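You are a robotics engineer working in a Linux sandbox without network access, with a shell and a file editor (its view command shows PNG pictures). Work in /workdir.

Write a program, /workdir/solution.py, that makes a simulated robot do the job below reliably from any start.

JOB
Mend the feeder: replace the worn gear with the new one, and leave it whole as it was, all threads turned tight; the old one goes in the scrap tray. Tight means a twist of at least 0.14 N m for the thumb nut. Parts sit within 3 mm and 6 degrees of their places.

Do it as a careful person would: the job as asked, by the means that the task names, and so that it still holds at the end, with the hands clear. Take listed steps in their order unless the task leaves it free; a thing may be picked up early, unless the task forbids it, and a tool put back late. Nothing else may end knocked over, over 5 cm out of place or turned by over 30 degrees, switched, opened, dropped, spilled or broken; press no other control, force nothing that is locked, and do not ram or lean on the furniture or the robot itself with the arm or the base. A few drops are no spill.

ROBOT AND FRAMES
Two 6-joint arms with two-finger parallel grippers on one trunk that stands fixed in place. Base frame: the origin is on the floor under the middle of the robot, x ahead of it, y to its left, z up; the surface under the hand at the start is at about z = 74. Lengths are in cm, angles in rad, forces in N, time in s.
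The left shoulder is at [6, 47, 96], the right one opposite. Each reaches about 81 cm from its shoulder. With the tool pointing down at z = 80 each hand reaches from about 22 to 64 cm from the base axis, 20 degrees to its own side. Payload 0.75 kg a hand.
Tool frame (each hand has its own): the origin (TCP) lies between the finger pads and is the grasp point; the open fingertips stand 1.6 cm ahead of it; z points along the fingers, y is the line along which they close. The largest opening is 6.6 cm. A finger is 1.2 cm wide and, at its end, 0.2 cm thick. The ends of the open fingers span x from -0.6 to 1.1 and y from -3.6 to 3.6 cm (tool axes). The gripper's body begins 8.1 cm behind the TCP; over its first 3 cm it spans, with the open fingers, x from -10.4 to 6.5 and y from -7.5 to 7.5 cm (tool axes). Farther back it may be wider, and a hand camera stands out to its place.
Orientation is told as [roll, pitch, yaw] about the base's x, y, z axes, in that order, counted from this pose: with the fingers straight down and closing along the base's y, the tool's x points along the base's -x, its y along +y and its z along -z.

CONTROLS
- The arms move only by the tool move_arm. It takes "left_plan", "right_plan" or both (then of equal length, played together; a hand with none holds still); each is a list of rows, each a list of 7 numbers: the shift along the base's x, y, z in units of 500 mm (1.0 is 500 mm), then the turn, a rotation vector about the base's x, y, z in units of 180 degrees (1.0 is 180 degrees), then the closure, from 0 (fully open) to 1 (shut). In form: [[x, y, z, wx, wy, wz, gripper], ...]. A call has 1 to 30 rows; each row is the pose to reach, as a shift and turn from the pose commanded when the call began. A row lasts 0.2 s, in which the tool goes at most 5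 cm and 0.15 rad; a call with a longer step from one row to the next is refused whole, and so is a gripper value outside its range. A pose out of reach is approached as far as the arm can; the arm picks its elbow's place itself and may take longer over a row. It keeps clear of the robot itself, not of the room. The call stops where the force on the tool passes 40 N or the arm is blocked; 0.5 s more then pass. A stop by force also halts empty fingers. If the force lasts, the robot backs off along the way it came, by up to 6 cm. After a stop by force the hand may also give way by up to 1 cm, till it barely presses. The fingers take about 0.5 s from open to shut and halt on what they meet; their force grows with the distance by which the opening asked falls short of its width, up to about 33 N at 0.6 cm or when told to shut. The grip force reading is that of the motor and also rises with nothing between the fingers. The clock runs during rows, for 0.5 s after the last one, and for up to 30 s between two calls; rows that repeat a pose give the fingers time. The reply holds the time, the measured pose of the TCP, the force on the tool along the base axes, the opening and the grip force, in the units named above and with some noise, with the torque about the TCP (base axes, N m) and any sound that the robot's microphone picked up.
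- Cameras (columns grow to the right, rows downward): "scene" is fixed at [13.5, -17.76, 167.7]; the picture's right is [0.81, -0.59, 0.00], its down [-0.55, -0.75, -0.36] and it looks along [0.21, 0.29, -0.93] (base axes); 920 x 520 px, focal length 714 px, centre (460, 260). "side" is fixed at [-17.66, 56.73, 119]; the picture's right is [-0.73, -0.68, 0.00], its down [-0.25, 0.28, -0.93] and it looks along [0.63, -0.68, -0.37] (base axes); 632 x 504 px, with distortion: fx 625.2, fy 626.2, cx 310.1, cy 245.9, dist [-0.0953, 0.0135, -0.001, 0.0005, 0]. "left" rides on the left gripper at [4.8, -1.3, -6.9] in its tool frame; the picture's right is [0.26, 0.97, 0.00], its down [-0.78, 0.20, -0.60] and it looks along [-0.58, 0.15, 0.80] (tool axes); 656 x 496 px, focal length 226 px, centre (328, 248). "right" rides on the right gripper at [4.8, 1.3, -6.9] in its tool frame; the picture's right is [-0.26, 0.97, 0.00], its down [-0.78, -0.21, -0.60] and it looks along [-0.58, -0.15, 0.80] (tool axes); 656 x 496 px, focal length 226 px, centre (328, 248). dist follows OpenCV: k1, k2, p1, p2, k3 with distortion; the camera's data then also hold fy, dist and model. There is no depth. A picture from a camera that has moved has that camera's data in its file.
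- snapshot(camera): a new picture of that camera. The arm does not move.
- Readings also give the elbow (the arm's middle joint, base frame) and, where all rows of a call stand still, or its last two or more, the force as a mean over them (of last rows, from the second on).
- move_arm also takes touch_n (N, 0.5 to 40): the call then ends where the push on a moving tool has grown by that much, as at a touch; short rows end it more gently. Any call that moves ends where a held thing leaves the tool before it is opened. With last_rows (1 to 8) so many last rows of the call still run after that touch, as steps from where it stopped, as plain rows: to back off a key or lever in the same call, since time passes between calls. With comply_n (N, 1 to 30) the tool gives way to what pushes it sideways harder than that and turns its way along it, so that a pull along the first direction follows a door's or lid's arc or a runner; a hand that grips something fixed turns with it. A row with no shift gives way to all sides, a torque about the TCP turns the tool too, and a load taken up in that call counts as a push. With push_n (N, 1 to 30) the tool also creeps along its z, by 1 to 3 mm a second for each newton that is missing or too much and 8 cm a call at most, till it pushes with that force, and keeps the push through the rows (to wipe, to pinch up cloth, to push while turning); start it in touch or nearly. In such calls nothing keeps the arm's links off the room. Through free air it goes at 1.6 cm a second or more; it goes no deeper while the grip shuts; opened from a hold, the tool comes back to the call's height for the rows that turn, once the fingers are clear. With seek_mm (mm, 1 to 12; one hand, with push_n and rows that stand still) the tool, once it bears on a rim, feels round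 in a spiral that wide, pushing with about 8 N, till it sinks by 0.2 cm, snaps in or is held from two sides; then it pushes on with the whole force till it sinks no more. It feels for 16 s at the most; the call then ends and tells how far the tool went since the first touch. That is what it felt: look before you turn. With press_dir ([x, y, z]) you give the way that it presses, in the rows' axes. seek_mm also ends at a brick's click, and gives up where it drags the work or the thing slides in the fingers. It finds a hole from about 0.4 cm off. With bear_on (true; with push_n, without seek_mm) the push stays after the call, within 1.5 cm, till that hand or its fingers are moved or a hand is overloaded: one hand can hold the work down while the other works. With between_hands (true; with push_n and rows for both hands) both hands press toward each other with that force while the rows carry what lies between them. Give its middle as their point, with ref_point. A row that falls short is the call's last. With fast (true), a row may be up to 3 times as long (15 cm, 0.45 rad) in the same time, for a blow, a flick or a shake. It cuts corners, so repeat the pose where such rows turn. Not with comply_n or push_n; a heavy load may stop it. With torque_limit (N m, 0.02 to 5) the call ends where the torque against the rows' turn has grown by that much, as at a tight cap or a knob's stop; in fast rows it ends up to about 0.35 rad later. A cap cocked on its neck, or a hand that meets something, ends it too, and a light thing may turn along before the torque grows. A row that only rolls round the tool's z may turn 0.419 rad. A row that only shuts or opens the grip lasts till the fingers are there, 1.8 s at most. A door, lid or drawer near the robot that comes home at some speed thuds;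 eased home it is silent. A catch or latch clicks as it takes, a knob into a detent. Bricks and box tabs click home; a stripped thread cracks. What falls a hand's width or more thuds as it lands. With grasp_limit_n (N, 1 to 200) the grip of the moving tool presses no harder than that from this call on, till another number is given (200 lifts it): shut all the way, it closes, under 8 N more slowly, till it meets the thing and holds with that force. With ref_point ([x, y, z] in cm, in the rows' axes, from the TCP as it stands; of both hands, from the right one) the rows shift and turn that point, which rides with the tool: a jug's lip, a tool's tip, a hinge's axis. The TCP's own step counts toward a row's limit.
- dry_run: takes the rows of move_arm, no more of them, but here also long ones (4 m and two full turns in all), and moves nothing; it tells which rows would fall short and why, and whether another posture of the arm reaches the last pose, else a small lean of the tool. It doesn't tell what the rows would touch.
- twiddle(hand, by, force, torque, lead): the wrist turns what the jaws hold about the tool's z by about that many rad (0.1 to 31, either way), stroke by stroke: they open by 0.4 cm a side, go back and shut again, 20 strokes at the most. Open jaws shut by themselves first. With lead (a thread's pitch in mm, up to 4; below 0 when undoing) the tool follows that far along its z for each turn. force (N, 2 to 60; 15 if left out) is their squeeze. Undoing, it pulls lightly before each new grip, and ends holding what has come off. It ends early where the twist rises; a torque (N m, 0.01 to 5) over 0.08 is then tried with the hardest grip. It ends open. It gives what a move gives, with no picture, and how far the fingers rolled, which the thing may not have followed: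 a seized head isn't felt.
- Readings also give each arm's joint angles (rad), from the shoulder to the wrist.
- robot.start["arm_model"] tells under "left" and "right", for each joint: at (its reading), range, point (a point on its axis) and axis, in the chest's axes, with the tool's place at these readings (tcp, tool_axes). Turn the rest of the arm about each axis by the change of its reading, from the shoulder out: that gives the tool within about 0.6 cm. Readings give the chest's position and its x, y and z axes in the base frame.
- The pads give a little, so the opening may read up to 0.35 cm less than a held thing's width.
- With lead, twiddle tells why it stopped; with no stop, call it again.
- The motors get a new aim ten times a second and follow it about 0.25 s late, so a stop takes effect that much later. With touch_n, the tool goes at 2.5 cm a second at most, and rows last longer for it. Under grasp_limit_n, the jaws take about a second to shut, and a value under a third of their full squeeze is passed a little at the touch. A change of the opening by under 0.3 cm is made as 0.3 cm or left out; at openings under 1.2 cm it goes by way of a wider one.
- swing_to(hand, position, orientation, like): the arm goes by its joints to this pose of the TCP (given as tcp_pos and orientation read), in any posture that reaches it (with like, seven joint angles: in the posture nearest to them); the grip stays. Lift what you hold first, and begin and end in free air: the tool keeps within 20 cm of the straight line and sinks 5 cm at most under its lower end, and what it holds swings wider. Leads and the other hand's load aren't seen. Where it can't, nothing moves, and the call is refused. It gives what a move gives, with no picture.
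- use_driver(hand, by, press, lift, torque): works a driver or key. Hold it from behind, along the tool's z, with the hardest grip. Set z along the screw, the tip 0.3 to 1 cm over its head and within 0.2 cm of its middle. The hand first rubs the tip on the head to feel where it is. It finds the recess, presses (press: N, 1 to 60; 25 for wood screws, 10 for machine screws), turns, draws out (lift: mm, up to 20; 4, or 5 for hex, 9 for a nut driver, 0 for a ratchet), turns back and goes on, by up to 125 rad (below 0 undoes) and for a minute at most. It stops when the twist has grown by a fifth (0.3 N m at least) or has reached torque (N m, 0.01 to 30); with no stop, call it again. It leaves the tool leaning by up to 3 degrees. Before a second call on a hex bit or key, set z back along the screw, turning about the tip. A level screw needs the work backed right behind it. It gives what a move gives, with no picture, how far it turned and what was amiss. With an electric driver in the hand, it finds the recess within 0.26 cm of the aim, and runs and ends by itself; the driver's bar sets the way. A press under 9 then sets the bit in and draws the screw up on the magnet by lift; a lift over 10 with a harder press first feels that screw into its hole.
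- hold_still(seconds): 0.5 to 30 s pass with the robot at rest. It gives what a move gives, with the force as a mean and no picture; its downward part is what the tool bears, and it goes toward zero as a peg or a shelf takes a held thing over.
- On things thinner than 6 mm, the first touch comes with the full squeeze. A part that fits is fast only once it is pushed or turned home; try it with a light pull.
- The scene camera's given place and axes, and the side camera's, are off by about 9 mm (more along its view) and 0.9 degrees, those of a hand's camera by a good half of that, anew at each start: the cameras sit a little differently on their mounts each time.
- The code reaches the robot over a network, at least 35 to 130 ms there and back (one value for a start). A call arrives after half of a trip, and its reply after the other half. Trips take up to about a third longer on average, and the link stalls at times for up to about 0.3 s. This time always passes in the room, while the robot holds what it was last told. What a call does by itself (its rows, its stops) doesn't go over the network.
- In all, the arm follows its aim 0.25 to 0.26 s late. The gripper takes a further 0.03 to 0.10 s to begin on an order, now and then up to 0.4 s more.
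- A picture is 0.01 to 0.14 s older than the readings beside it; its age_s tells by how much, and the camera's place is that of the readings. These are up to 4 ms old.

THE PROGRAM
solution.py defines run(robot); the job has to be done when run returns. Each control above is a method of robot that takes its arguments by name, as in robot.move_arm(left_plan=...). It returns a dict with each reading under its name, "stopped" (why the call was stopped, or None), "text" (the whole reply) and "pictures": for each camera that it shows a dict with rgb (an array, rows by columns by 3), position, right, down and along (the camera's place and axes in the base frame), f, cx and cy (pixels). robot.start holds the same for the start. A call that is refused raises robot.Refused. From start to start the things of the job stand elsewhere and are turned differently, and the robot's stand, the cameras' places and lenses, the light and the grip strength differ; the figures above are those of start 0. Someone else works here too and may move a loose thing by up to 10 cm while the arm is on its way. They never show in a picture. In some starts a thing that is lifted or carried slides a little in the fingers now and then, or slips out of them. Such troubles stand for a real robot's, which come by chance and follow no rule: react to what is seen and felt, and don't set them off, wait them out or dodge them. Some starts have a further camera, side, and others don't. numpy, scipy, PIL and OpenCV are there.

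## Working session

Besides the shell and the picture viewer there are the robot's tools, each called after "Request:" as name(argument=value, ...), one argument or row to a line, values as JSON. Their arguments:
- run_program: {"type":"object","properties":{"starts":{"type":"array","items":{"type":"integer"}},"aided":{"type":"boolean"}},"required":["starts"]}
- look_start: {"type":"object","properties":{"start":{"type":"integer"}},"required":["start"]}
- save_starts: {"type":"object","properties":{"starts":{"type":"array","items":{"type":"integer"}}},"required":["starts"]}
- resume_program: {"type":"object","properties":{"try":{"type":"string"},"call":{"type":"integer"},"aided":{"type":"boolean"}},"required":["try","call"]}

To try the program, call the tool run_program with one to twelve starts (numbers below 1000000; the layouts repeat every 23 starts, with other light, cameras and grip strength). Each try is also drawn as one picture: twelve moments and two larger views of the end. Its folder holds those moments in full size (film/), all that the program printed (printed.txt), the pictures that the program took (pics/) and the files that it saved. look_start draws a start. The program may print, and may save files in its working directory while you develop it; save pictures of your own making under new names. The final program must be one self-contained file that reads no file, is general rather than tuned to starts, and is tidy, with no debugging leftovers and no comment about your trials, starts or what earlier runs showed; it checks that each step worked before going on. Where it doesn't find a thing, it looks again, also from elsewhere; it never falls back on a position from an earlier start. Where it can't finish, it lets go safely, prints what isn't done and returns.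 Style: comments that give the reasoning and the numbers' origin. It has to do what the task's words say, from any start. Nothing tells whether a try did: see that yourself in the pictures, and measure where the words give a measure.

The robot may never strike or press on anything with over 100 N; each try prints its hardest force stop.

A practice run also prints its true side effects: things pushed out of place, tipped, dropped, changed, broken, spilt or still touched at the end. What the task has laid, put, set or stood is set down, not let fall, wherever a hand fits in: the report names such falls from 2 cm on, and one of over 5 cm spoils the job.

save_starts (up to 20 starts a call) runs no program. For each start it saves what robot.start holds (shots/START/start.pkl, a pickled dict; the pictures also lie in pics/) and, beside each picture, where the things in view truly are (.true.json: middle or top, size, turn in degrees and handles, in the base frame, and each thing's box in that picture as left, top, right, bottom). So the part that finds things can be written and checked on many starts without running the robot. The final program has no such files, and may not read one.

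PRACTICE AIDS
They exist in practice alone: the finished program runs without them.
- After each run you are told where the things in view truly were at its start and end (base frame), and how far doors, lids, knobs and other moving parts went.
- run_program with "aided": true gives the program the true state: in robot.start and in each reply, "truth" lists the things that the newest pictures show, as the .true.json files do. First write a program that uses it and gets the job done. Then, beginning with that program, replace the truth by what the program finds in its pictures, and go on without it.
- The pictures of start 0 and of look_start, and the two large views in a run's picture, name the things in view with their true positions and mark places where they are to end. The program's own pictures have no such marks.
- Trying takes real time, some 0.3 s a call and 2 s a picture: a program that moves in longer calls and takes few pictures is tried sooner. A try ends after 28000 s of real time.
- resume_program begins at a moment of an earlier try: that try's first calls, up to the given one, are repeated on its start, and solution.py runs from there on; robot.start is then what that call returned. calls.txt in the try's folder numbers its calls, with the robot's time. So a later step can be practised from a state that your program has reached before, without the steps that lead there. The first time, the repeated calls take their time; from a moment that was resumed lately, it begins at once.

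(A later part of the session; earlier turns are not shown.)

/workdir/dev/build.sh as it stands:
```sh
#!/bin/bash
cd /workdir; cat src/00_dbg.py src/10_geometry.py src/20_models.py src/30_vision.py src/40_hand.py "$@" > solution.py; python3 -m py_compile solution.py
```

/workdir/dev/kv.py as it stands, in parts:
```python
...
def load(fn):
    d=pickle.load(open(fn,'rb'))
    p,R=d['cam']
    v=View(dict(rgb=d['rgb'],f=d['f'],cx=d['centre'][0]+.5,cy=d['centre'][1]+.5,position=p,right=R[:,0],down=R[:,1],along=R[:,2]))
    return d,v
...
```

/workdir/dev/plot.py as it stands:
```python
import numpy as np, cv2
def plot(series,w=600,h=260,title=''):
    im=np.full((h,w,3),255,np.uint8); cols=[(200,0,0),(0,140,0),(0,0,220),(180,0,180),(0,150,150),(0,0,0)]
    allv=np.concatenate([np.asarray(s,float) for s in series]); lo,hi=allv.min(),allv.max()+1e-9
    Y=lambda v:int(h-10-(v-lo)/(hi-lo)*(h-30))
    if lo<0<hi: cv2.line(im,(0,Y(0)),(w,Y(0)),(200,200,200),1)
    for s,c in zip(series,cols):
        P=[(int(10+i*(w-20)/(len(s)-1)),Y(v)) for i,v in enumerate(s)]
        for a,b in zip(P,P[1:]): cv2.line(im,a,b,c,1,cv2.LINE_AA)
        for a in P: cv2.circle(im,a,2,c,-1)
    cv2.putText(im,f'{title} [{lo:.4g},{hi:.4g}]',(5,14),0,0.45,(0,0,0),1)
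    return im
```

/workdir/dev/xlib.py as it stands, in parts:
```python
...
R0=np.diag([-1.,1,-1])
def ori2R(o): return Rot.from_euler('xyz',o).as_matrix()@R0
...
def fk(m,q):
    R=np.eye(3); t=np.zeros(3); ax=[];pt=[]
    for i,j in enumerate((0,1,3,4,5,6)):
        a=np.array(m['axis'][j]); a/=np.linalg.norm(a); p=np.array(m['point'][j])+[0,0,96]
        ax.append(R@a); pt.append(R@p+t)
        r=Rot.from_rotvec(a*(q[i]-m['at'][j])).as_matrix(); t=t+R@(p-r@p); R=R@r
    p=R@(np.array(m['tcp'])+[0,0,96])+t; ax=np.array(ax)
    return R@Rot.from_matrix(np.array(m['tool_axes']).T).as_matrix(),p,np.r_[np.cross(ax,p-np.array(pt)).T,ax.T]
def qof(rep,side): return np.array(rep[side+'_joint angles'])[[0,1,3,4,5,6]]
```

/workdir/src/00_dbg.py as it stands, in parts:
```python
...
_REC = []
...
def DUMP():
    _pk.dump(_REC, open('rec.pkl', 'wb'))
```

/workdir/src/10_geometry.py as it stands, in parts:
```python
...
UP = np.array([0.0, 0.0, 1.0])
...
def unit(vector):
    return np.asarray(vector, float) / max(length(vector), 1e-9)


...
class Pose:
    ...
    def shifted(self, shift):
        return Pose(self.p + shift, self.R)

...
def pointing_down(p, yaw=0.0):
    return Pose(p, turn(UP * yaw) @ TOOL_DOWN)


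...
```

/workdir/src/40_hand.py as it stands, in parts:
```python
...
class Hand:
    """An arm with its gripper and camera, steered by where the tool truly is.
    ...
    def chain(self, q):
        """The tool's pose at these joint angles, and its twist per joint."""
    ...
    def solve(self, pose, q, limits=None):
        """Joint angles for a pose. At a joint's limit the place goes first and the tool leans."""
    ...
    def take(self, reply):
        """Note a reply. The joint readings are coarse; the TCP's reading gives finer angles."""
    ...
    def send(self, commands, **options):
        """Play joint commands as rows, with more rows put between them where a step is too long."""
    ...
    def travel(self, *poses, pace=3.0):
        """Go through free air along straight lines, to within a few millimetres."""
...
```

View /workdir/v/m.png

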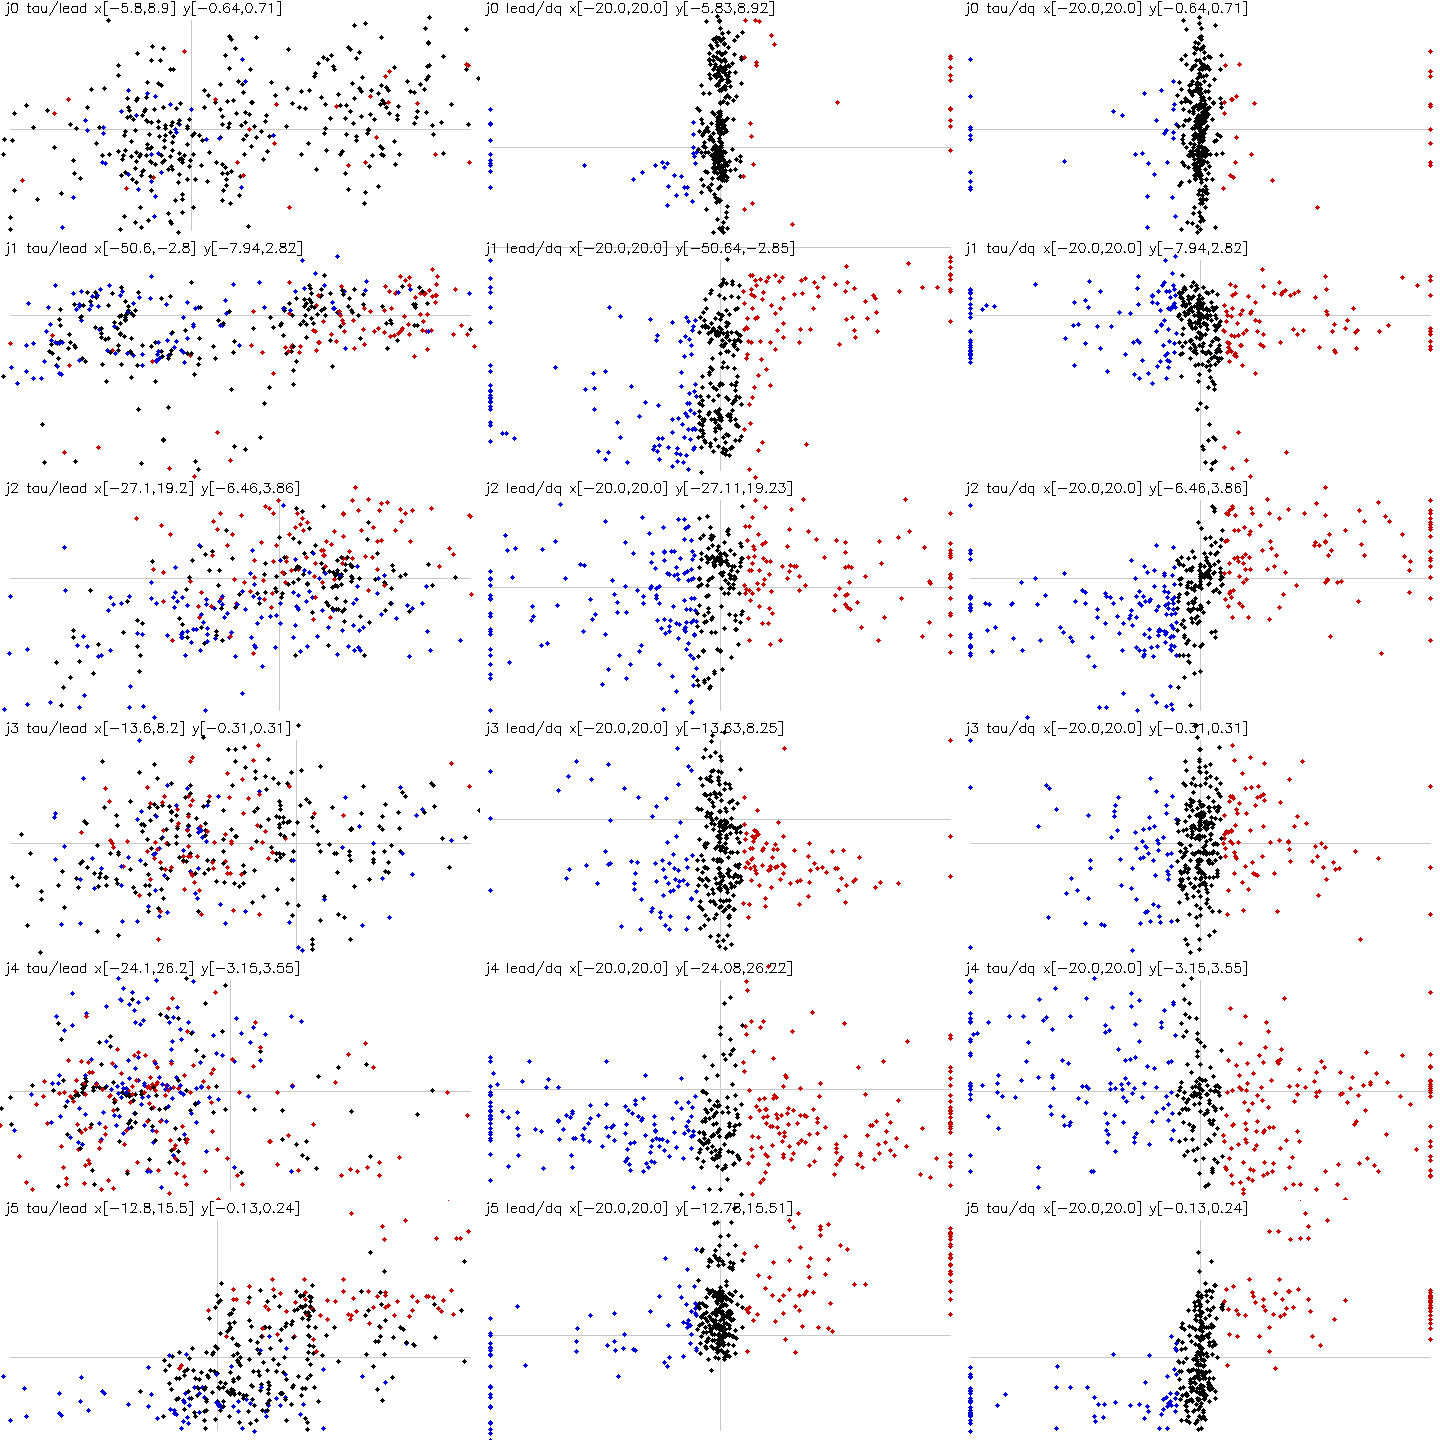

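```bash
cd /workdir && cat > dev/t9.py <<'EOF'
import sys,pickle,numpy as np
np.set_printoptions(precision=1,suppress=True,linewidth=220,formatter={'float':lambda x:f'{x:6.1f}'})
R=pickle.load(open(sys.argv[1],'rb')); R=[r for r in R if r['side']==R[-1]['side']]
t0,t1=float(sys.argv[2]),float(sys.argv[3])
for a,b in zip(R,R[1:]):
    if t0<b['t']<t1: print(f"{b['t']:6.1f}",'dc',(b['command']-a['command'])*1e3,'dq',(b['q']-a['q'])*1e3,'lead',(b['command']-b['q'])*1e3,'F',b['F'],'dp',(b['p']-a['p'])*10)
EOF
python3 dev/t9.py runs/008_start6/rec.pkl 88 98;  python3 dev/t9.py runs/008_start6/rec.pkl 150 160; python3 dev/t9.py runs/008_start6/rec.pkl 366 381
```

```text
  88.2 dc [  -0.0    4.9   17.5    0.0  -22.3   -0.1] dq [   0.2   -0.9    1.4   -0.5   -1.2    0.2] lead [  -1.9  -28.9   -9.3    2.8    2.6    0.6] F [  -1.0    0.9    0.3] dp [   0.0   -0.0    0.1]
  89.4 dc [   0.0    0.0    0.0    0.0    0.0    0.0] dq [  -0.5    3.0  -17.8   -2.7   16.3   -2.0] lead [  -1.4  -31.9    8.5    5.5  -13.6    2.6] F [  -5.6    5.2   -2.4] dp [   1.1    0.1    3.6]
  91.6 dc [   0.0    0.0    0.0    0.0    0.0 -2900.0] dq [  -0.1   -3.3   11.9   11.8   -6.8 -2885.6] lead [  -1.3  -28.6   -3.5   -6.3   -6.9  -11.8] F [   0.0   -1.0   -0.9] dp [  -2.4   -0.9   -1.6]
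  92.5 dc [   0.7   17.0  -12.5   -6.8    2.9  -95.3] dq [   0.2    7.0  -18.0   -7.4   10.1 -105.9] lead [  -0.9  -18.6    2.1   -5.7  -14.1   -1.2] F [ -11.2   12.0    0.6] dp [   2.0   -0.1    1.3]
  93.3 dc [  -1.8    9.8   -1.1    6.4    0.0    0.0] dq [   0.1   11.8   -4.8    2.9    0.7   -2.0] lead [  -2.8  -20.6    5.8   -2.3  -14.8    0.8] F [ -10.8   11.1   -0.3] dp [  -0.7   -0.2   -5.4]
  94.2 dc [   0.0    0.0    0.0  -10.7    3.2    0.0] dq [  -2.3   -1.0    1.2   -1.7   -0.6   -2.1] lead [  -0.5  -19.6    4.6  -11.3  -11.1    2.9] F [  -0.3    0.0    1.6] dp [   1.1    1.2    0.2]
  95.0 dc [   0.0    0.0    0.0    7.6    2.2    0.0] dq [   0.2   -0.2    1.0   -1.2   -2.5    0.3] lead [  -0.7  -19.4    3.6   -2.5   -6.4    2.7] F [   3.7   -3.8    1.5] dp [   0.3   -0.1   -0.2]
  95.7 dc [   0.0    0.0    0.0    3.3    4.0    0.0] dq [  -0.2   -0.4    0.8    3.8    6.0   -0.5] lead [  -0.4  -18.9    2.8   -3.0   -8.3    3.1] F [  -2.6    0.8    1.3] dp [  -1.4    0.5    0.0]
  96.5 dc [   0.0    0.0    0.0   -2.9   -4.9    0.0] dq [   0.0    2.5   -4.8    0.0    2.8    0.0] lead [  -0.4  -21.4    7.6   -5.9  -16.0    3.1] F [ -10.9   10.6    0.1] dp [   0.2   -0.2   -0.0]
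  97.3 dc [   0.0    0.0    0.0   -1.2   -2.3    0.0] dq [  -0.1    0.5   -1.0   -0.0    0.5   -0.1] lead [  -0.3  -21.9    8.6   -7.1  -18.8    3.2] F [ -11.5   10.6   -0.3] dp [   0.1    0.0    0.0]
 150.1 dc [   0.0    3.9   19.3   -0.0  -23.2    0.1] dq [  -0.0   -2.2    4.5   -0.3   -3.1    1.9] lead [  -2.1  -41.2   -5.9    0.1  -10.4    3.8] F [  10.6  -10.8    0.0] dp [  -0.1    0.2   -0.1]
 151.7 dc [   0.0    0.0    0.0    0.0    0.0    0.0] dq [   0.2    1.9   -5.5    2.2    7.7    0.0] lead [  -2.3  -43.1   -0.4   -2.2  -18.2    3.7] F [  -9.4    8.8   -1.6] dp [  -0.7   -0.1    0.5]
 153.9 dc [   0.0    0.0    0.0    0.0    0.0 -2900.0] dq [  -0.1  -10.9    4.3    2.5  -12.8 -2887.8] lead [  -2.2  -32.2   -4.7   -4.6   -5.4   -8.4] F [   7.0   -7.5   -0.7] dp [   1.7   -2.3    5.1]
 154.9 dc [   0.6   -0.3    8.3   -2.5   -8.0   -1.0] dq [  -0.2   -0.6    1.3    0.1   -7.6   -7.4] lead [  -1.4  -31.8    2.3   -7.2   -5.8   -2.0] F [  10.3   -9.5    0.4] dp [   1.0   -0.8   -0.0]
 155.8 dc [  -0.5   13.6   -4.0    0.9   11.8    0.0] dq [   0.4    1.6   -4.4   -1.9   13.6    0.8] lead [  -2.4  -19.8    2.8   -4.3   -7.6   -2.8] F [  -3.2    4.0    0.1] dp [  -1.2    1.4    0.4]
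 156.6 dc [  -0.9   12.0    0.0    3.2   -3.4    0.0] dq [  -2.1    0.3    3.3    4.3   -7.4   -1.7] lead [  -1.2   -8.1   -0.6   -5.4   -3.7   -1.2] F [  -0.1   -1.4    2.5] dp [   0.7   -0.2   -1.2]
 157.3 dc [   0.0    8.2    0.0    2.3    2.9    0.0] dq [  -0.4    8.2    0.8    0.5    5.4   -0.0] lead [  -0.8   -8.0   -1.3   -3.5   -6.2   -1.1] F [   0.8   -0.8    1.9] dp [  -1.5    1.6   -5.0]
 158.2 dc [   0.0    0.0    0.0    2.2   -3.5    0.0] dq [   0.5    3.7   -2.8    2.2    1.2    0.3] lead [  -1.3  -11.7    1.4   -3.4  -10.9   -1.5] F [  -3.4    2.8    1.4] dp [  -0.5   -0.5   -1.3]
 159.0 dc [   0.0    0.0    0.0   -4.2   -3.1    0.0] dq [  -1.3    5.5   -2.5    0.8    1.1   -3.2] lead [  -0.0  -17.3    3.9   -8.5  -15.0    1.7] F [ -10.6    7.9    0.8] dp [   0.2    0.6   -2.5]
 159.8 dc [   0.0    0.0    0.0    2.8   -4.7    0.0] dq [   0.1    4.4   -3.9    0.3   -3.2    0.9] lead [  -0.1  -21.7    7.8   -5.9  -16.5    0.9] F [  -1.6    1.6    0.8] dp [   0.7   -0.8   -1.4]
 366.8 dc [   0.0    0.0    0.0   -2.4   -7.4    0.0] dq [  -0.3    2.4   -0.2   -0.5   -5.7   -1.2] lead [   7.7  -16.3    6.6  -10.4  -17.5    3.1] F [  -5.0    4.3    2.0] dp [   0.8   -0.4   -1.3]
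 367.6 dc [   0.0    0.0    0.0   -1.1   -3.0    0.0] dq [   0.2    0.1   -0.0   -1.0   -4.4    0.3] lead [   7.5  -16.3    6.6  -10.5  -16.1    2.7] F [  -6.1    5.5    1.2] dp [   0.7   -0.5   -0.0]
 369.1 dc [   0.0    0.0    0.0    0.0    0.0    0.0] dq [   0.9   -0.4    1.0   -1.4   -2.2   -0.8] lead [   6.6  -16.0    5.6   -9.1  -13.9    3.6] F [  -1.7    1.7    2.9] dp [   0.1   -0.3   -0.1]
 370.0 dc [   0.0  -20.0  -23.2    3.0   11.7    0.0] dq [   0.3    2.1   -6.4   -0.4    6.8   -1.5] lead [   6.3  -38.1  -11.2   -5.7   -9.0    5.1] F [  -4.1    3.7   -4.6] dp [   0.1   -0.3    0.7]
 370.8 dc [   0.0   -6.8   -1.1    0.6    5.4    0.0] dq [  -0.8    0.9   -8.9    0.8   12.2   -0.9] lead [   7.1  -45.8   -3.4   -5.9  -15.9    5.9] F [  -0.7    1.1   -4.6] dp [   0.2    0.2    2.0]
 371.6 dc [   0.8  -10.5   19.0    1.2   -3.7    0.0] dq [   0.3   -9.7    9.1   -0.6   -6.0    0.3] lead [   7.6  -46.6    6.5   -4.2  -13.6    5.7] F [  10.9   -9.0   -2.6] dp [  -0.1   -0.0    2.8]
 372.6 dc [   0.0   -4.4  -17.3    0.9   11.4    0.0] dq [   0.1   -5.7   -2.9    0.0    8.5    0.1] lead [   7.5  -45.3   -7.8   -3.3  -10.6    5.6] F [  -0.1    1.9   -5.4] dp [  -0.1   -0.0    4.0]
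 373.4 dc [   0.0   -4.1   -6.5    0.3   10.8    0.0] dq [  -0.1   -3.7   -5.1   -0.0    9.2   -0.1] lead [   7.6  -45.7   -9.2   -2.9   -9.0    5.7] F [   0.7    1.0   -5.0] dp [   0.1   -0.0    3.5]
 374.2 dc [   0.0   -4.5   -5.2    0.8    9.7    0.0] dq [   0.4   -2.9   -8.9   -0.2   13.8    0.5] lead [   7.2  -47.3   -5.5   -1.8  -13.1    5.2] F [  -0.7    1.1   -5.8] dp [  -0.0   -0.2    4.2]
 375.0 dc [   0.0   -6.6   -1.8   -0.2    6.5    0.0] dq [  -0.4   -4.1   -5.5   -0.0   10.4   -0.4] lead [   7.6  -49.8   -1.8   -2.0  -16.9    5.6] F [   0.0    1.2   -6.4] dp [   0.1    0.2    3.9]
 375.8 dc [   0.0   -7.1   -1.2    1.3    6.4    0.0] dq [   0.4   -8.0   -1.0    0.3    6.2    0.2] lead [   7.2  -48.9   -2.0   -1.0  -16.8    5.4] F [   1.0   -0.5   -5.7] dp [  -0.2   -0.2    4.7]
 376.6 dc [   0.0   -4.6   -6.1   -0.4   10.5    0.0] dq [  -0.4   -5.2   -7.2   -0.0   12.4   -0.3] lead [   7.6  -48.2   -0.8   -1.3  -18.7    5.7] F [  -0.1    1.7   -5.9] dp [   0.2    0.1    5.0]
 377.4 dc [   0.0   -4.7   -5.4    1.1   10.7    0.0] dq [  -0.0   -1.6   -6.0   -0.3   10.1    0.1] lead [   7.6  -51.3   -0.2    0.1  -18.1    5.6] F [   0.3    1.8   -5.8] dp [  -0.1    0.2    2.7]
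 378.2 dc [   0.0   -5.7   -3.1    0.9    6.4    0.0] dq [  -1.2  -10.5    2.0    2.8    4.0    0.1] lead [   8.8  -46.5   -5.3   -1.8  -15.7    5.5] F [  10.6   -7.9   -2.9] dp [  -0.1    0.2    5.3]
 379.2 dc [   0.0   -1.4  -12.8    2.2   15.5    0.0] dq [  -0.0  -11.0   -2.3    3.7    1.3    1.0] lead [   8.8  -36.9  -15.8   -3.3   -1.5    4.5] F [   0.9    0.3   -4.8] dp [   0.6   -1.5    6.8]
 380.0 dc [   0.0   27.1  -21.6   -6.1   29.9    0.0] dq [  -0.1    1.6  -28.0   -0.8   33.3    0.4] lead [   8.9  -11.4   -9.4   -8.5   -5.0    4.2] F [ -10.6    9.4   -1.0] dp [   0.4   -0.1    7.3]
```

```bash
cd /workdir && cat dev/xlib.py && cat > dev/t10.py <<'EOF'
import sys; sys.path.insert(0,'dev')
from xlib import *
np.set_printoptions(precision=2,suppress=True,linewidth=220)
for s,side in ((20,'left'),(7,'right')):
    L=pickle.load(open(f'runs/006_start{s}/log.pkl','rb')); m=pickle.load(open(f'shots/{s}/start.pkl','rb'))['arm_model'][side]
    def ik(p0,R0,q):
        for i in range(8):
            R,p,J=fk(m,q); q=q+np.linalg.solve(J,np.r_[p0-p,Rot.from_matrix(R0@R.T).as_rotvec()])
        return q
    L=[l for l in L if l['tag'] and l['tag'][0]=='cmd']
    Q=np.array([ik(np.array(l[side+'_tcp_pos']),ori2R(l[side+'_orientation']),qof(l,side)) for l in L])
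    Qc=np.array([ik(l['tag'][1],l['tag'][2],qof(l,side)) for l in L]); E=Qc-Q
    Js=[fk(m,q)[2] for q in Q]
    tF=np.array([-J[:3].T@np.array(l[side+'_wrist_force'])/100 for J,l in zip(Js,L)])
    tT=np.array([-J[3:].T@np.array(l[side+'_wrist_torque']) for J,l in zip(Js,L)])
    for j in range(6):
        for n,t in (('F',tF),('T',tT),('F+T',tF+tT)):
            a=np.polyfit(E[:,j],t[:,j],1); print(s,j,n,a,'corr',np.corrcoef(E[:,j],t[:,j])[0,1].round(2),'sd',t[:,j].std().round(2),end=' | ')
        print()
    print('read-vs-ik',np.abs(Q-np.array([qof(l,side) for l in L])).max(0)*1000)
EOF
python3 dev/t10.py
```

```text
import numpy as np, pickle, time
from scipy.spatial.transform import Rotation as Rot
R0=np.diag([-1.,1,-1])
def ori2R(o): return Rot.from_euler('xyz',o).as_matrix()@R0
def RR(yaw=0,pitch=0,roll=0): return ori2R(np.radians([roll,pitch,yaw]))
LOG=[]
class Arm:
    def __init__(s,robot,side,last=None):
        s.r=robot; s.side=side; s.last=last or robot.start; s.g=0.0
    @property
    def p(s): return np.array(s.last[s.side+'_tcp_pos'],float)
    @property
    def R(s): return ori2R(s.last[s.side+'_orientation'])
    @property
    def F(s): return np.array(s.last[s.side+'_wrist_force'],float)
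    @property
    def w(s): return s.last[s.side+'_width']
    def rec(s,rep,tag=''):
        s.last=rep
        d={k:v for k,v in rep.items() if k not in('pictures','arm_model')}
        d['tag']=tag
        LOG.append(d)
        return rep
    def show(s,tag=''):
        l=s.last; k=s.side
        print(f"{tag:14s} t={l['time_s']:.1f} p={l[k+'_tcp_pos']} o={l[k+'_orientation']} F={l[k+'_wrist_force']} T={l[k+'_wrist_torque']} w={l[k+'_width']} gf={l[k+'_grip_force']} stop={l['stopped']}")
    def rel(s,d=(0,0,0),w=(0,0,0),g=None,step=3.0,rstep=0.12,hold=0,n=None,**kw):
        d=np.array(d,float); w=np.array(w,float)
        if g is not None: s.g=g
        if n is None: n=max(1,int(np.ceil(max(np.linalg.norm(d)/step,np.linalg.norm(w)/rstep))))
        rows=[list(d*(i+1)/n/50)+list(w*(i+1)/n/np.pi)+[s.g] for i in range(n)]
        rows+= [rows[-1]]*hold
        rows=[[float(x) for x in r] for r in rows]
        return s.rec(s.r.move_arm(**{s.side+'_plan':rows},**kw))
    def goto(s,p,R,iters=2,**kw):
        for i in range(iters):
            d=np.array(p)-s.p; w=Rot.from_matrix(R@s.R.T).as_rotvec()
            if i and np.linalg.norm(d)<0.05 and np.linalg.norm(w)<0.005: break
            s.rel(d,w,**kw)
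        return s.last
    def snap(s,name,cam=None):
        cam=cam or s.side
        rep=s.r.snapshot(camera=cam)
        pic=rep['pictures'][cam]
        d={k:v for k,v in rep.items() if k!='pictures'}
        pickle.dump(dict(pic=pic,rep=d,side=s.side,cam=cam,R=s.R,p=s.p,last={k:v for k,v in s.last.items() if k!='pictures'}),open(f'x_{name}.pkl','wb'))
        return pic
def save(): pickle.dump(LOG,open('log.pkl','wb'))
def thing(rep,name):
    for t in rep.get('truth',[]):
        if t['name']==name and 'centre' in t: return t
def fk(m,q):
    R=np.eye(3); t=np.zeros(3); ax=[];pt=[]
    for i,j in enumerate((0,1,3,4,5,6)):
        a=np.array(m['axis'][j]); a/=np.linalg.norm(a); p=np.array(m['point'][j])+[0,0,96]
        ax.append(R@a); pt.append(R@p+t)
        r=Rot.from_rotvec(a*(q[i]-m['at'][j])).as_matrix(); t=t+R@(p-r@p); R=R@r
    p=R@(np.array(m['tcp'])+[0,0,96])+t; ax=np.array(ax)
    return R@Rot.from_matrix(np.array(m['tool_axes']).T).as_matrix(),p,np.r_[np.cross(ax,p-np.array(pt)).T,ax.T]
def qof(rep,side): return np.array(rep[side+'_joint angles'])[[0,1,3,4,5,6]]
20 0 F [42.79  0.09] corr 0.59 sd 0.32 | 20 0 T [-15.07  -0.02] corr -0.76 sd 0.09 | 20 0 F+T [27.73  0.07] corr 0.44 sd 0.28 | 
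20 1 F [-7.33 -0.43] corr -0.09 sd 1.02 | 20 1 T [0.73 0.01] corr 0.1 sd 0.09 | 20 1 F+T [-6.6  -0.41] corr -0.09 sd 0.96 | 
20 2 F [130.68   1.1 ] corr 0.6 sd 2.33 | 20 2 T [-4.27 -0.04] corr -0.5 sd 0.09 | 20 2 F+T [126.41   1.06] corr 0.59 sd 2.28 | 
20 3 F [-3.27  0.03] corr -0.04 sd 0.13 | 20 3 T [-6.84  0.01] corr -0.21 sd 0.05 | 20 3 F+T [-10.11   0.04] corr -0.1 sd 0.16 | 
20 4 F [-19.05  -0.  ] corr -0.07 sd 1.75 | 20 4 T [7.33 0.01] corr 0.49 sd 0.09 | 20 4 F+T [-11.71   0.01] corr -0.04 sd 1.72 | 
20 5 F [0.01 0.  ] corr 0.1 sd 0.0 | 20 5 T [10.54  0.  ] corr 0.82 sd 0.09 | 20 5 F+T [10.54  0.  ] corr 0.82 sd 0.09 | 
read-vs-ik [1.42 2.86 5.55 1.96 4.31 2.43]
7 0 F [44.26  0.03] corr 0.62 sd 0.35 | 7 0 T [-12.31   0.01] corr -0.63 sd 0.09 | 7 0 F+T [31.95  0.04] corr 0.49 sd 0.32 | 
7 1 F [-23.42  -0.84] corr -0.27 sd 1.13 | 7 1 T [0.51 0.01] corr 0.08 sd 0.09 | 7 1 F+T [-22.91  -0.83] corr -0.28 sd 1.07 | 
7 2 F [196.04   2.06] corr 0.9 sd 2.62 | 7 2 T [-3.54 -0.04] corr -0.5 sd 0.09 | 7 2 F+T [192.5    2.02] corr 0.9 sd 2.58 | 
7 3 F [0.09 0.01] corr 0.0 sd 0.14 | 7 3 T [-5.35  0.01] corr -0.18 sd 0.06 | 7 3 F+T [-5.26  0.02] corr -0.06 sd 0.17 | 
7 4 F [-219.07    0.23] corr -0.57 sd 1.95 | 7 4 T [10.39 -0.01] corr 0.61 sd 0.09 | 7 4 F+T [-208.68    0.21] corr -0.55 sd 1.92 | 
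7 5 F [-0.02 -0.  ] corr -0.24 sd 0.0 | 7 5 T [11.49  0.  ] corr 0.9 sd 0.09 | 7 5 F+T [11.47  0.  ] corr 0.9 sd 0.09 | 
read-vs-ik [1.49 2.61 5.07 2.23 3.86 2.25]
```

```bash
cd /workdir && cat > dev/e7.py <<'EOF'

def run(robot):
    try: run1(robot)
    finally: DUMP()
def run1(robot):
    H=Hand(robot,'left'); O=Hand(robot,'right')
    O.travel(pointing_down([28,O.sign*45,100])); H.take(O.reply)
    H.travel(pointing_down([46,10,90],-np.pi/2))
    P=pointing_down([46,10,88],-np.pi/2)
    H.take(robot.swing_to(hand='left',position=list(P.p),orientation=[0,0,-np.pi/2])); H.command=H.solve(P,H.q)
    def go(c,tag,pre=[]):
        H.send(pre+[c]*3); _REC[-1]['tag']=tag
    for i in range(6): go(H.command,'still')
    E=np.eye(6)
    for j in (4,3):
        for s in [1]*10+[-1]*20+[1]*10: go(H.command+E[j]*0.002*s,f'j{j}')
    rad=unit([40,-37,0]); tan=np.cross(UP,rad)
    for n,d,a in (('rad',rad,0.04),('tan',tan,0.06),('z',UP,0.15)):
        for s in [1]*12+[-1]*24+[1]*12: go(H.solve(H.chain(H.command)[0].shifted(d*a*s),H.command),n)
    for s in [1]*10+[-1]*20+[1]*10: go(H.command+E[4]*0.002*s,'wig',[H.command+E[5]*0.1])
EOF
dev/build.sh dev/e7.py
```

```text
(no output)
```

Request:
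run_program(
  starts=[6],
)

```text
start 6: the program ran to its end; ended at 342 s after 273 calls; force stops 0; side effects: none; picture: runs/009_start6/film.png
truly, at the start (base frame, cm): new gear middle [31.1, 19.7, 75.4], turned -78.0 degrees; feeder cover middle [46.0, 10.0, 81.6], turned -90.0 degrees; thumb nut middle [46.0, 6.7, 82.7], turned -90.0 degrees; feed wheel middle [46.0, 10.0, 83.2], turned -90.0 degrees; worn gear middle [46.0, 10.0, 80.0], turned -90.0 degrees; scrap tray top [44.4, -4.7, 74.4], turned -63.0 degrees; scrap tray middle [44.4, -4.7, 75.1], turned -63.0 degrees; spares dish middle [31.1, 19.7, 74.6], turned -78.0 degrees; blue fuse middle [42.5, 40.2, 75.8], turned -90.0 degrees; terminal block middle [48.0, 40.2, 75.8], turned -90.0 degrees; red fuse middle [42.5, 45.8, 75.8], turned -90.0 degrees; module stand middle [48.0, 43.0, 74.7], turned -90.0 degrees; terminal block middle [48.0, 45.8, 75.8], turned -90.0 degrees; memory card middle [53.5, 43.0, 76.2], turned -90.0 degrees; feeder leaflet middle [71.9, 10.8, 87.3], turned -89.0 degrees
truly, at the end (base frame, cm): new gear middle [31.1, 19.7, 75.4], turned -78.0 degrees; feeder cover middle [46.0, 10.0, 81.6], turned -90.0 degrees; thumb nut middle [46.0, 6.7, 82.7], turned -90.0 degrees; feed wheel middle [46.0, 10.0, 83.2], turned -90.0 degrees; worn gear middle [46.0, 10.0, 80.0], turned -90.0 degrees; scrap tray top [44.4, -4.7, 74.4], turned -63.0 degrees; scrap tray middle [44.4, -4.7, 75.1], turned -63.0 degrees; spares dish middle [31.1, 19.7, 74.6], turned -78.0 degrees; feeder leaflet middle [71.9, 10.8, 87.3], turned -89.0 degrees; blue fuse middle [42.5, 40.2, 75.8], turned -90.0 degrees; terminal block middle [48.0, 40.2, 75.8], turned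 -90.0 degrees; module stand middle [48.0, 43.0, 74.7], turned -90.0 degrees; memory card middle [53.5, 43.0, 76.2], turned -90.0 degrees; red fuse middle [42.5, 45.8, 75.8], turned -90.0 degrees; terminal block middle [48.0, 45.8, 75.8], turned -90.0 degrees
```

```bash
cd /workdir && cat > dev/t11.py <<'EOF'
import sys,pickle; sys.path.insert(0,'dev')
from plot import *
R=[r for r in pickle.load(open(sys.argv[1],'rb')) if 'tag' in r]
rad=np.array([40,-37,0])/np.hypot(40,37); tan=np.cross([0,0,1],rad)
rows=[]
for tag in ('j4','j3','rad','tan','z','wig'):
    L=[r for r in R if r['tag']==tag]
    C=np.array([r['command'] for r in L]); Q=np.array([r['q'] for r in L]); P=np.array([r['p'] for r in L]); F=np.array([r['F'] for r in L]); T=np.array([r['T'] for r in L])
    J=L[0]['J']; PC=(C-C[0])@J[:3].T; P=P-P[0]
    js=(0,3,5) if tag in('j3','tan') else (1,2,4)
    row=[plot([(C[:,j]-C[0,j])*1e3 for j in js]+[(Q[:,j]-Q[0,j])*1e3 for j in js],400,230,tag+f' cmd rgb/ q mcK {js}'),
         plot([PC@rad*10,PC@tan*10,PC[:,2]*10,P@rad*10,P@tan*10,P[:,2]*10],400,230,'pos mm rad tan z'),
         plot([F@rad,F@tan,F[:,2]],400,230,'F rad tan z'),plot([T@rad,T@tan,T[:,2]],400,230,'T')]
    rows.append(np.hstack(row))
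cv2.imwrite('v/m.png',np.vstack(rows)[...,::-1])
np.set_printoptions(precision=2,suppress=True,linewidth=200)
for r in R[:8]: print((r['command']-r['q'])*1e3,r['F'],r['T'])
EOF
python3 dev/t11.py runs/009_start6/rec.pkl
```

```text
[-0.02 -7.04 -9.78  1.88  5.71  1.76] [-0.55  0.27  2.28] [0.08 0.03 0.03]
[ -0.14  -7.16 -10.58   1.88   6.47   1.65] [-0.62  0.58  2.34] [ 0.06  0.04 -0.01]
[  0.57  -7.82 -10.05   0.63   5.35   2.55] [-0.63  0.54  2.34] [ 0.06  0.02 -0.01]
[ 0.22 -8.64 -9.22  2.01  4.24  1.95] [-1.02  0.61  2.05] [0.05 0.05 0.02]
[ 0.09 -8.64 -9.9   2.    4.79  1.83] [-0.86  0.6   2.11] [0.07 0.03 0.04]
[ -0.03  -8.52 -10.8    1.99   5.54   1.72] [-0.89  0.71  1.97] [0.04 0.09 0.01]
[  0.34  -8.59 -11.71   1.37   7.72   2.17] [ 2.75 -2.46  2.24] [ 0.1   0.09 -0.02]
[ -0.56 -10.74 -11.99   1.79  -0.71   1.14] [-5.66  5.33  0.3 ] [-0.08 -0.05  0.  ]
```

View /workdir/v/m.png

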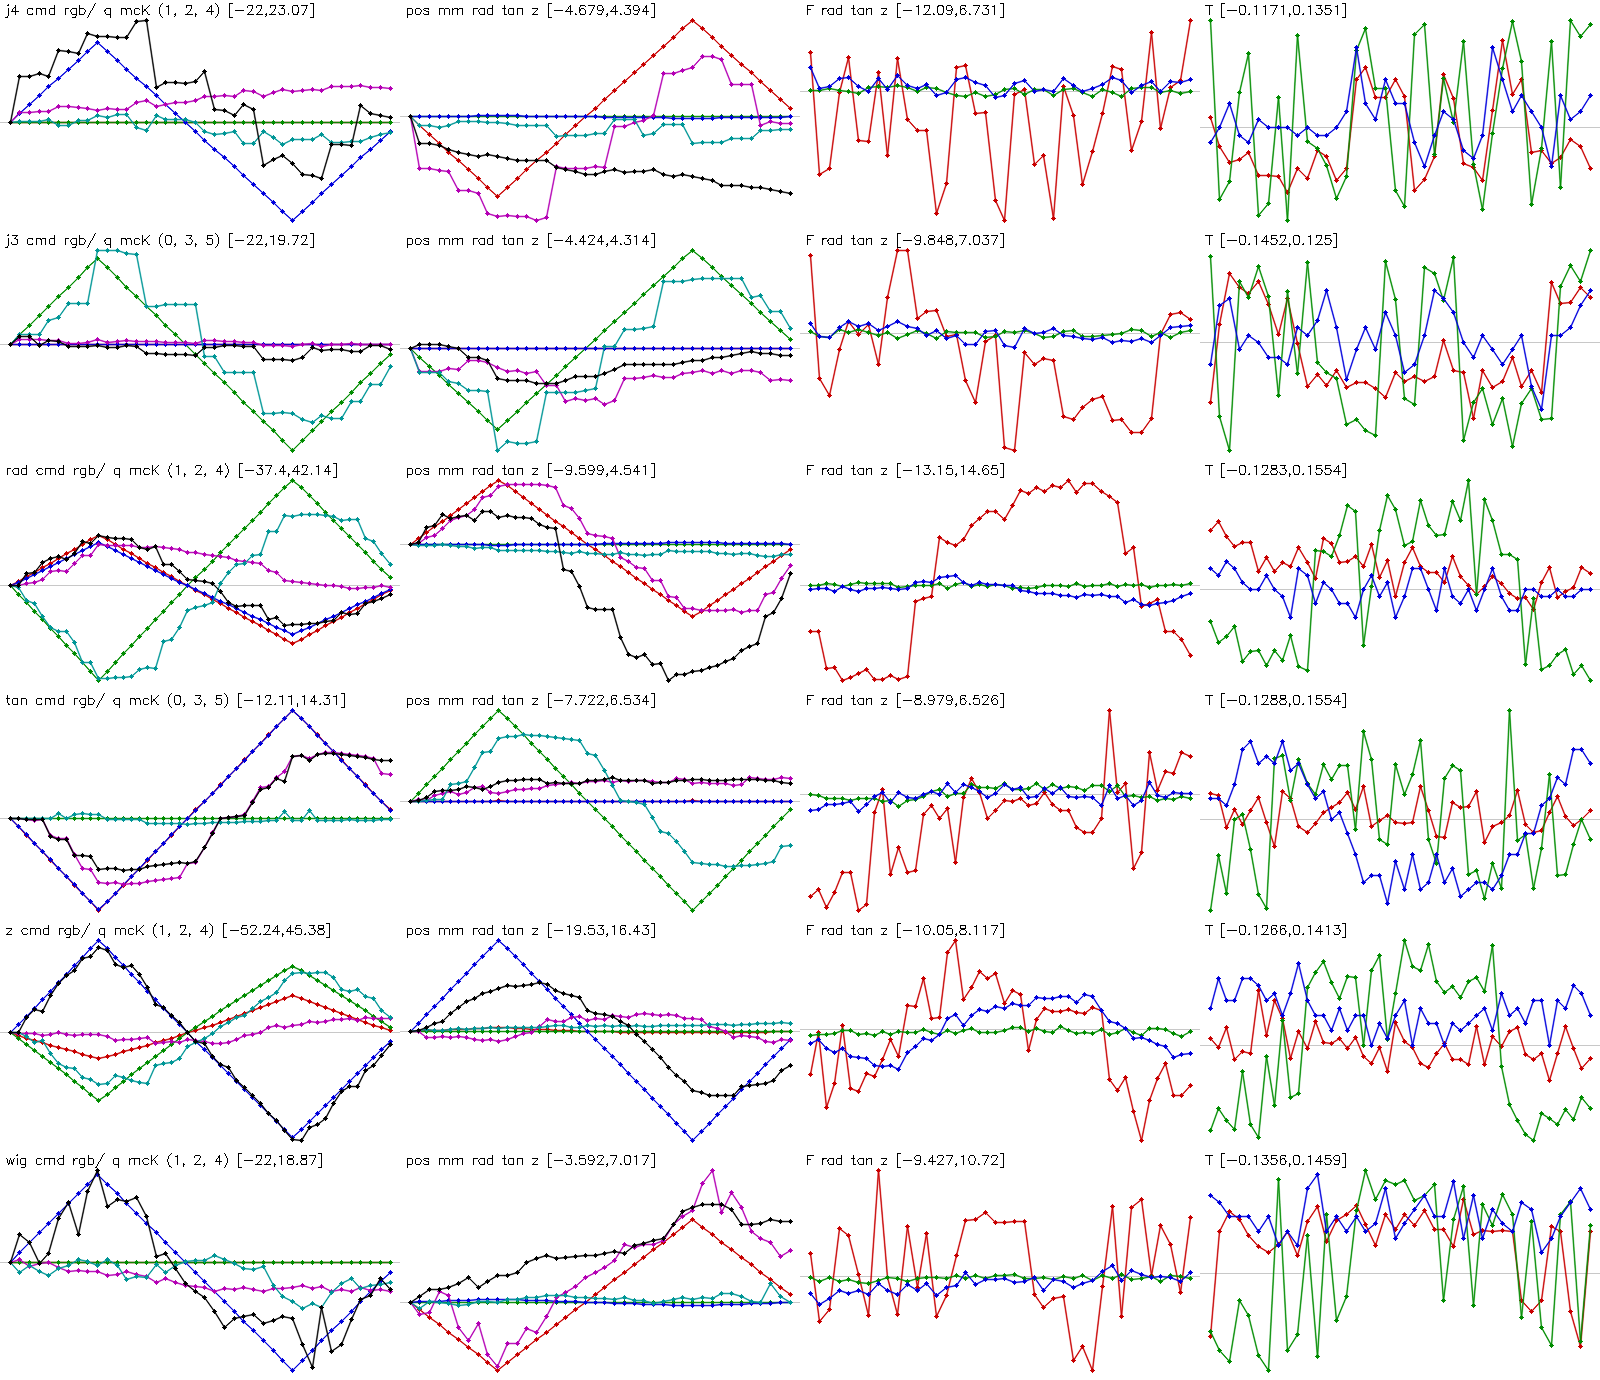

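```bash
cd /workdir && R=runs/008_start6; ls $R/*.pkl | xargs -n1 basename | tr '\n' ' '; python3 dev/kv.py v/a.png 3 2.2 200,60,460,300 $R/*open0* $R/*worn_a* $R/*worn_c* $R/*bare0* $R/*bare1* $R/*bare2* $R/*bare3* $R/*bare4* $R/*bare5*;  python3 dev/kv.py v/b.png 3 2.2 200,90,460,320 $R/*nut_e* $R/*nut_over* $R/*nut_3* $R/*cover_c* $R/*cover_e* $R/*cover_3* $R/*worn_e* $R/*worn_set* $R/*worn_3*
```

```text
k001_c1.pkl k002_c2.pkl k003_wheel_a.pkl k004_wheel_b.pkl k005_wheel_c.pkl k006_wheel_d.pkl k007_wheel_e.pkl k008_wheel_over.pkl k009_wheel_set.pkl k010_wheel_3.pkl k011_wheel_7.pkl k012_nut_a.pkl k013_nut_b.pkl k014_nut_c.pkl k015_nut_d.pkl k016_nut_e.pkl k017_nut_over.pkl k018_nut_set.pkl k019_nut_3.pkl k020_nut_7.pkl k021_cover_a.pkl k022_cover_b.pkl k023_cover_c.pkl k024_cover_d.pkl k025_cover_e.pkl k026_cover_over.pkl k027_cover_set.pkl k028_cover_3.pkl k029_cover_7.pkl k030_open0.pkl k031_worn_a.pkl k032_worn_b.pkl k033_worn_c.pkl k034_worn_d.pkl k035_worn_e.pkl k036_worn_over.pkl k037_worn_set.pkl k038_worn_3.pkl k039_worn_7.pkl k040_bare0.pkl k041_bare1.pkl k042_bare2.pkl k043_bare3.pkl k044_bare4.pkl k045_bare5.pkl k046_bare6.pkl rec.pkl 
```

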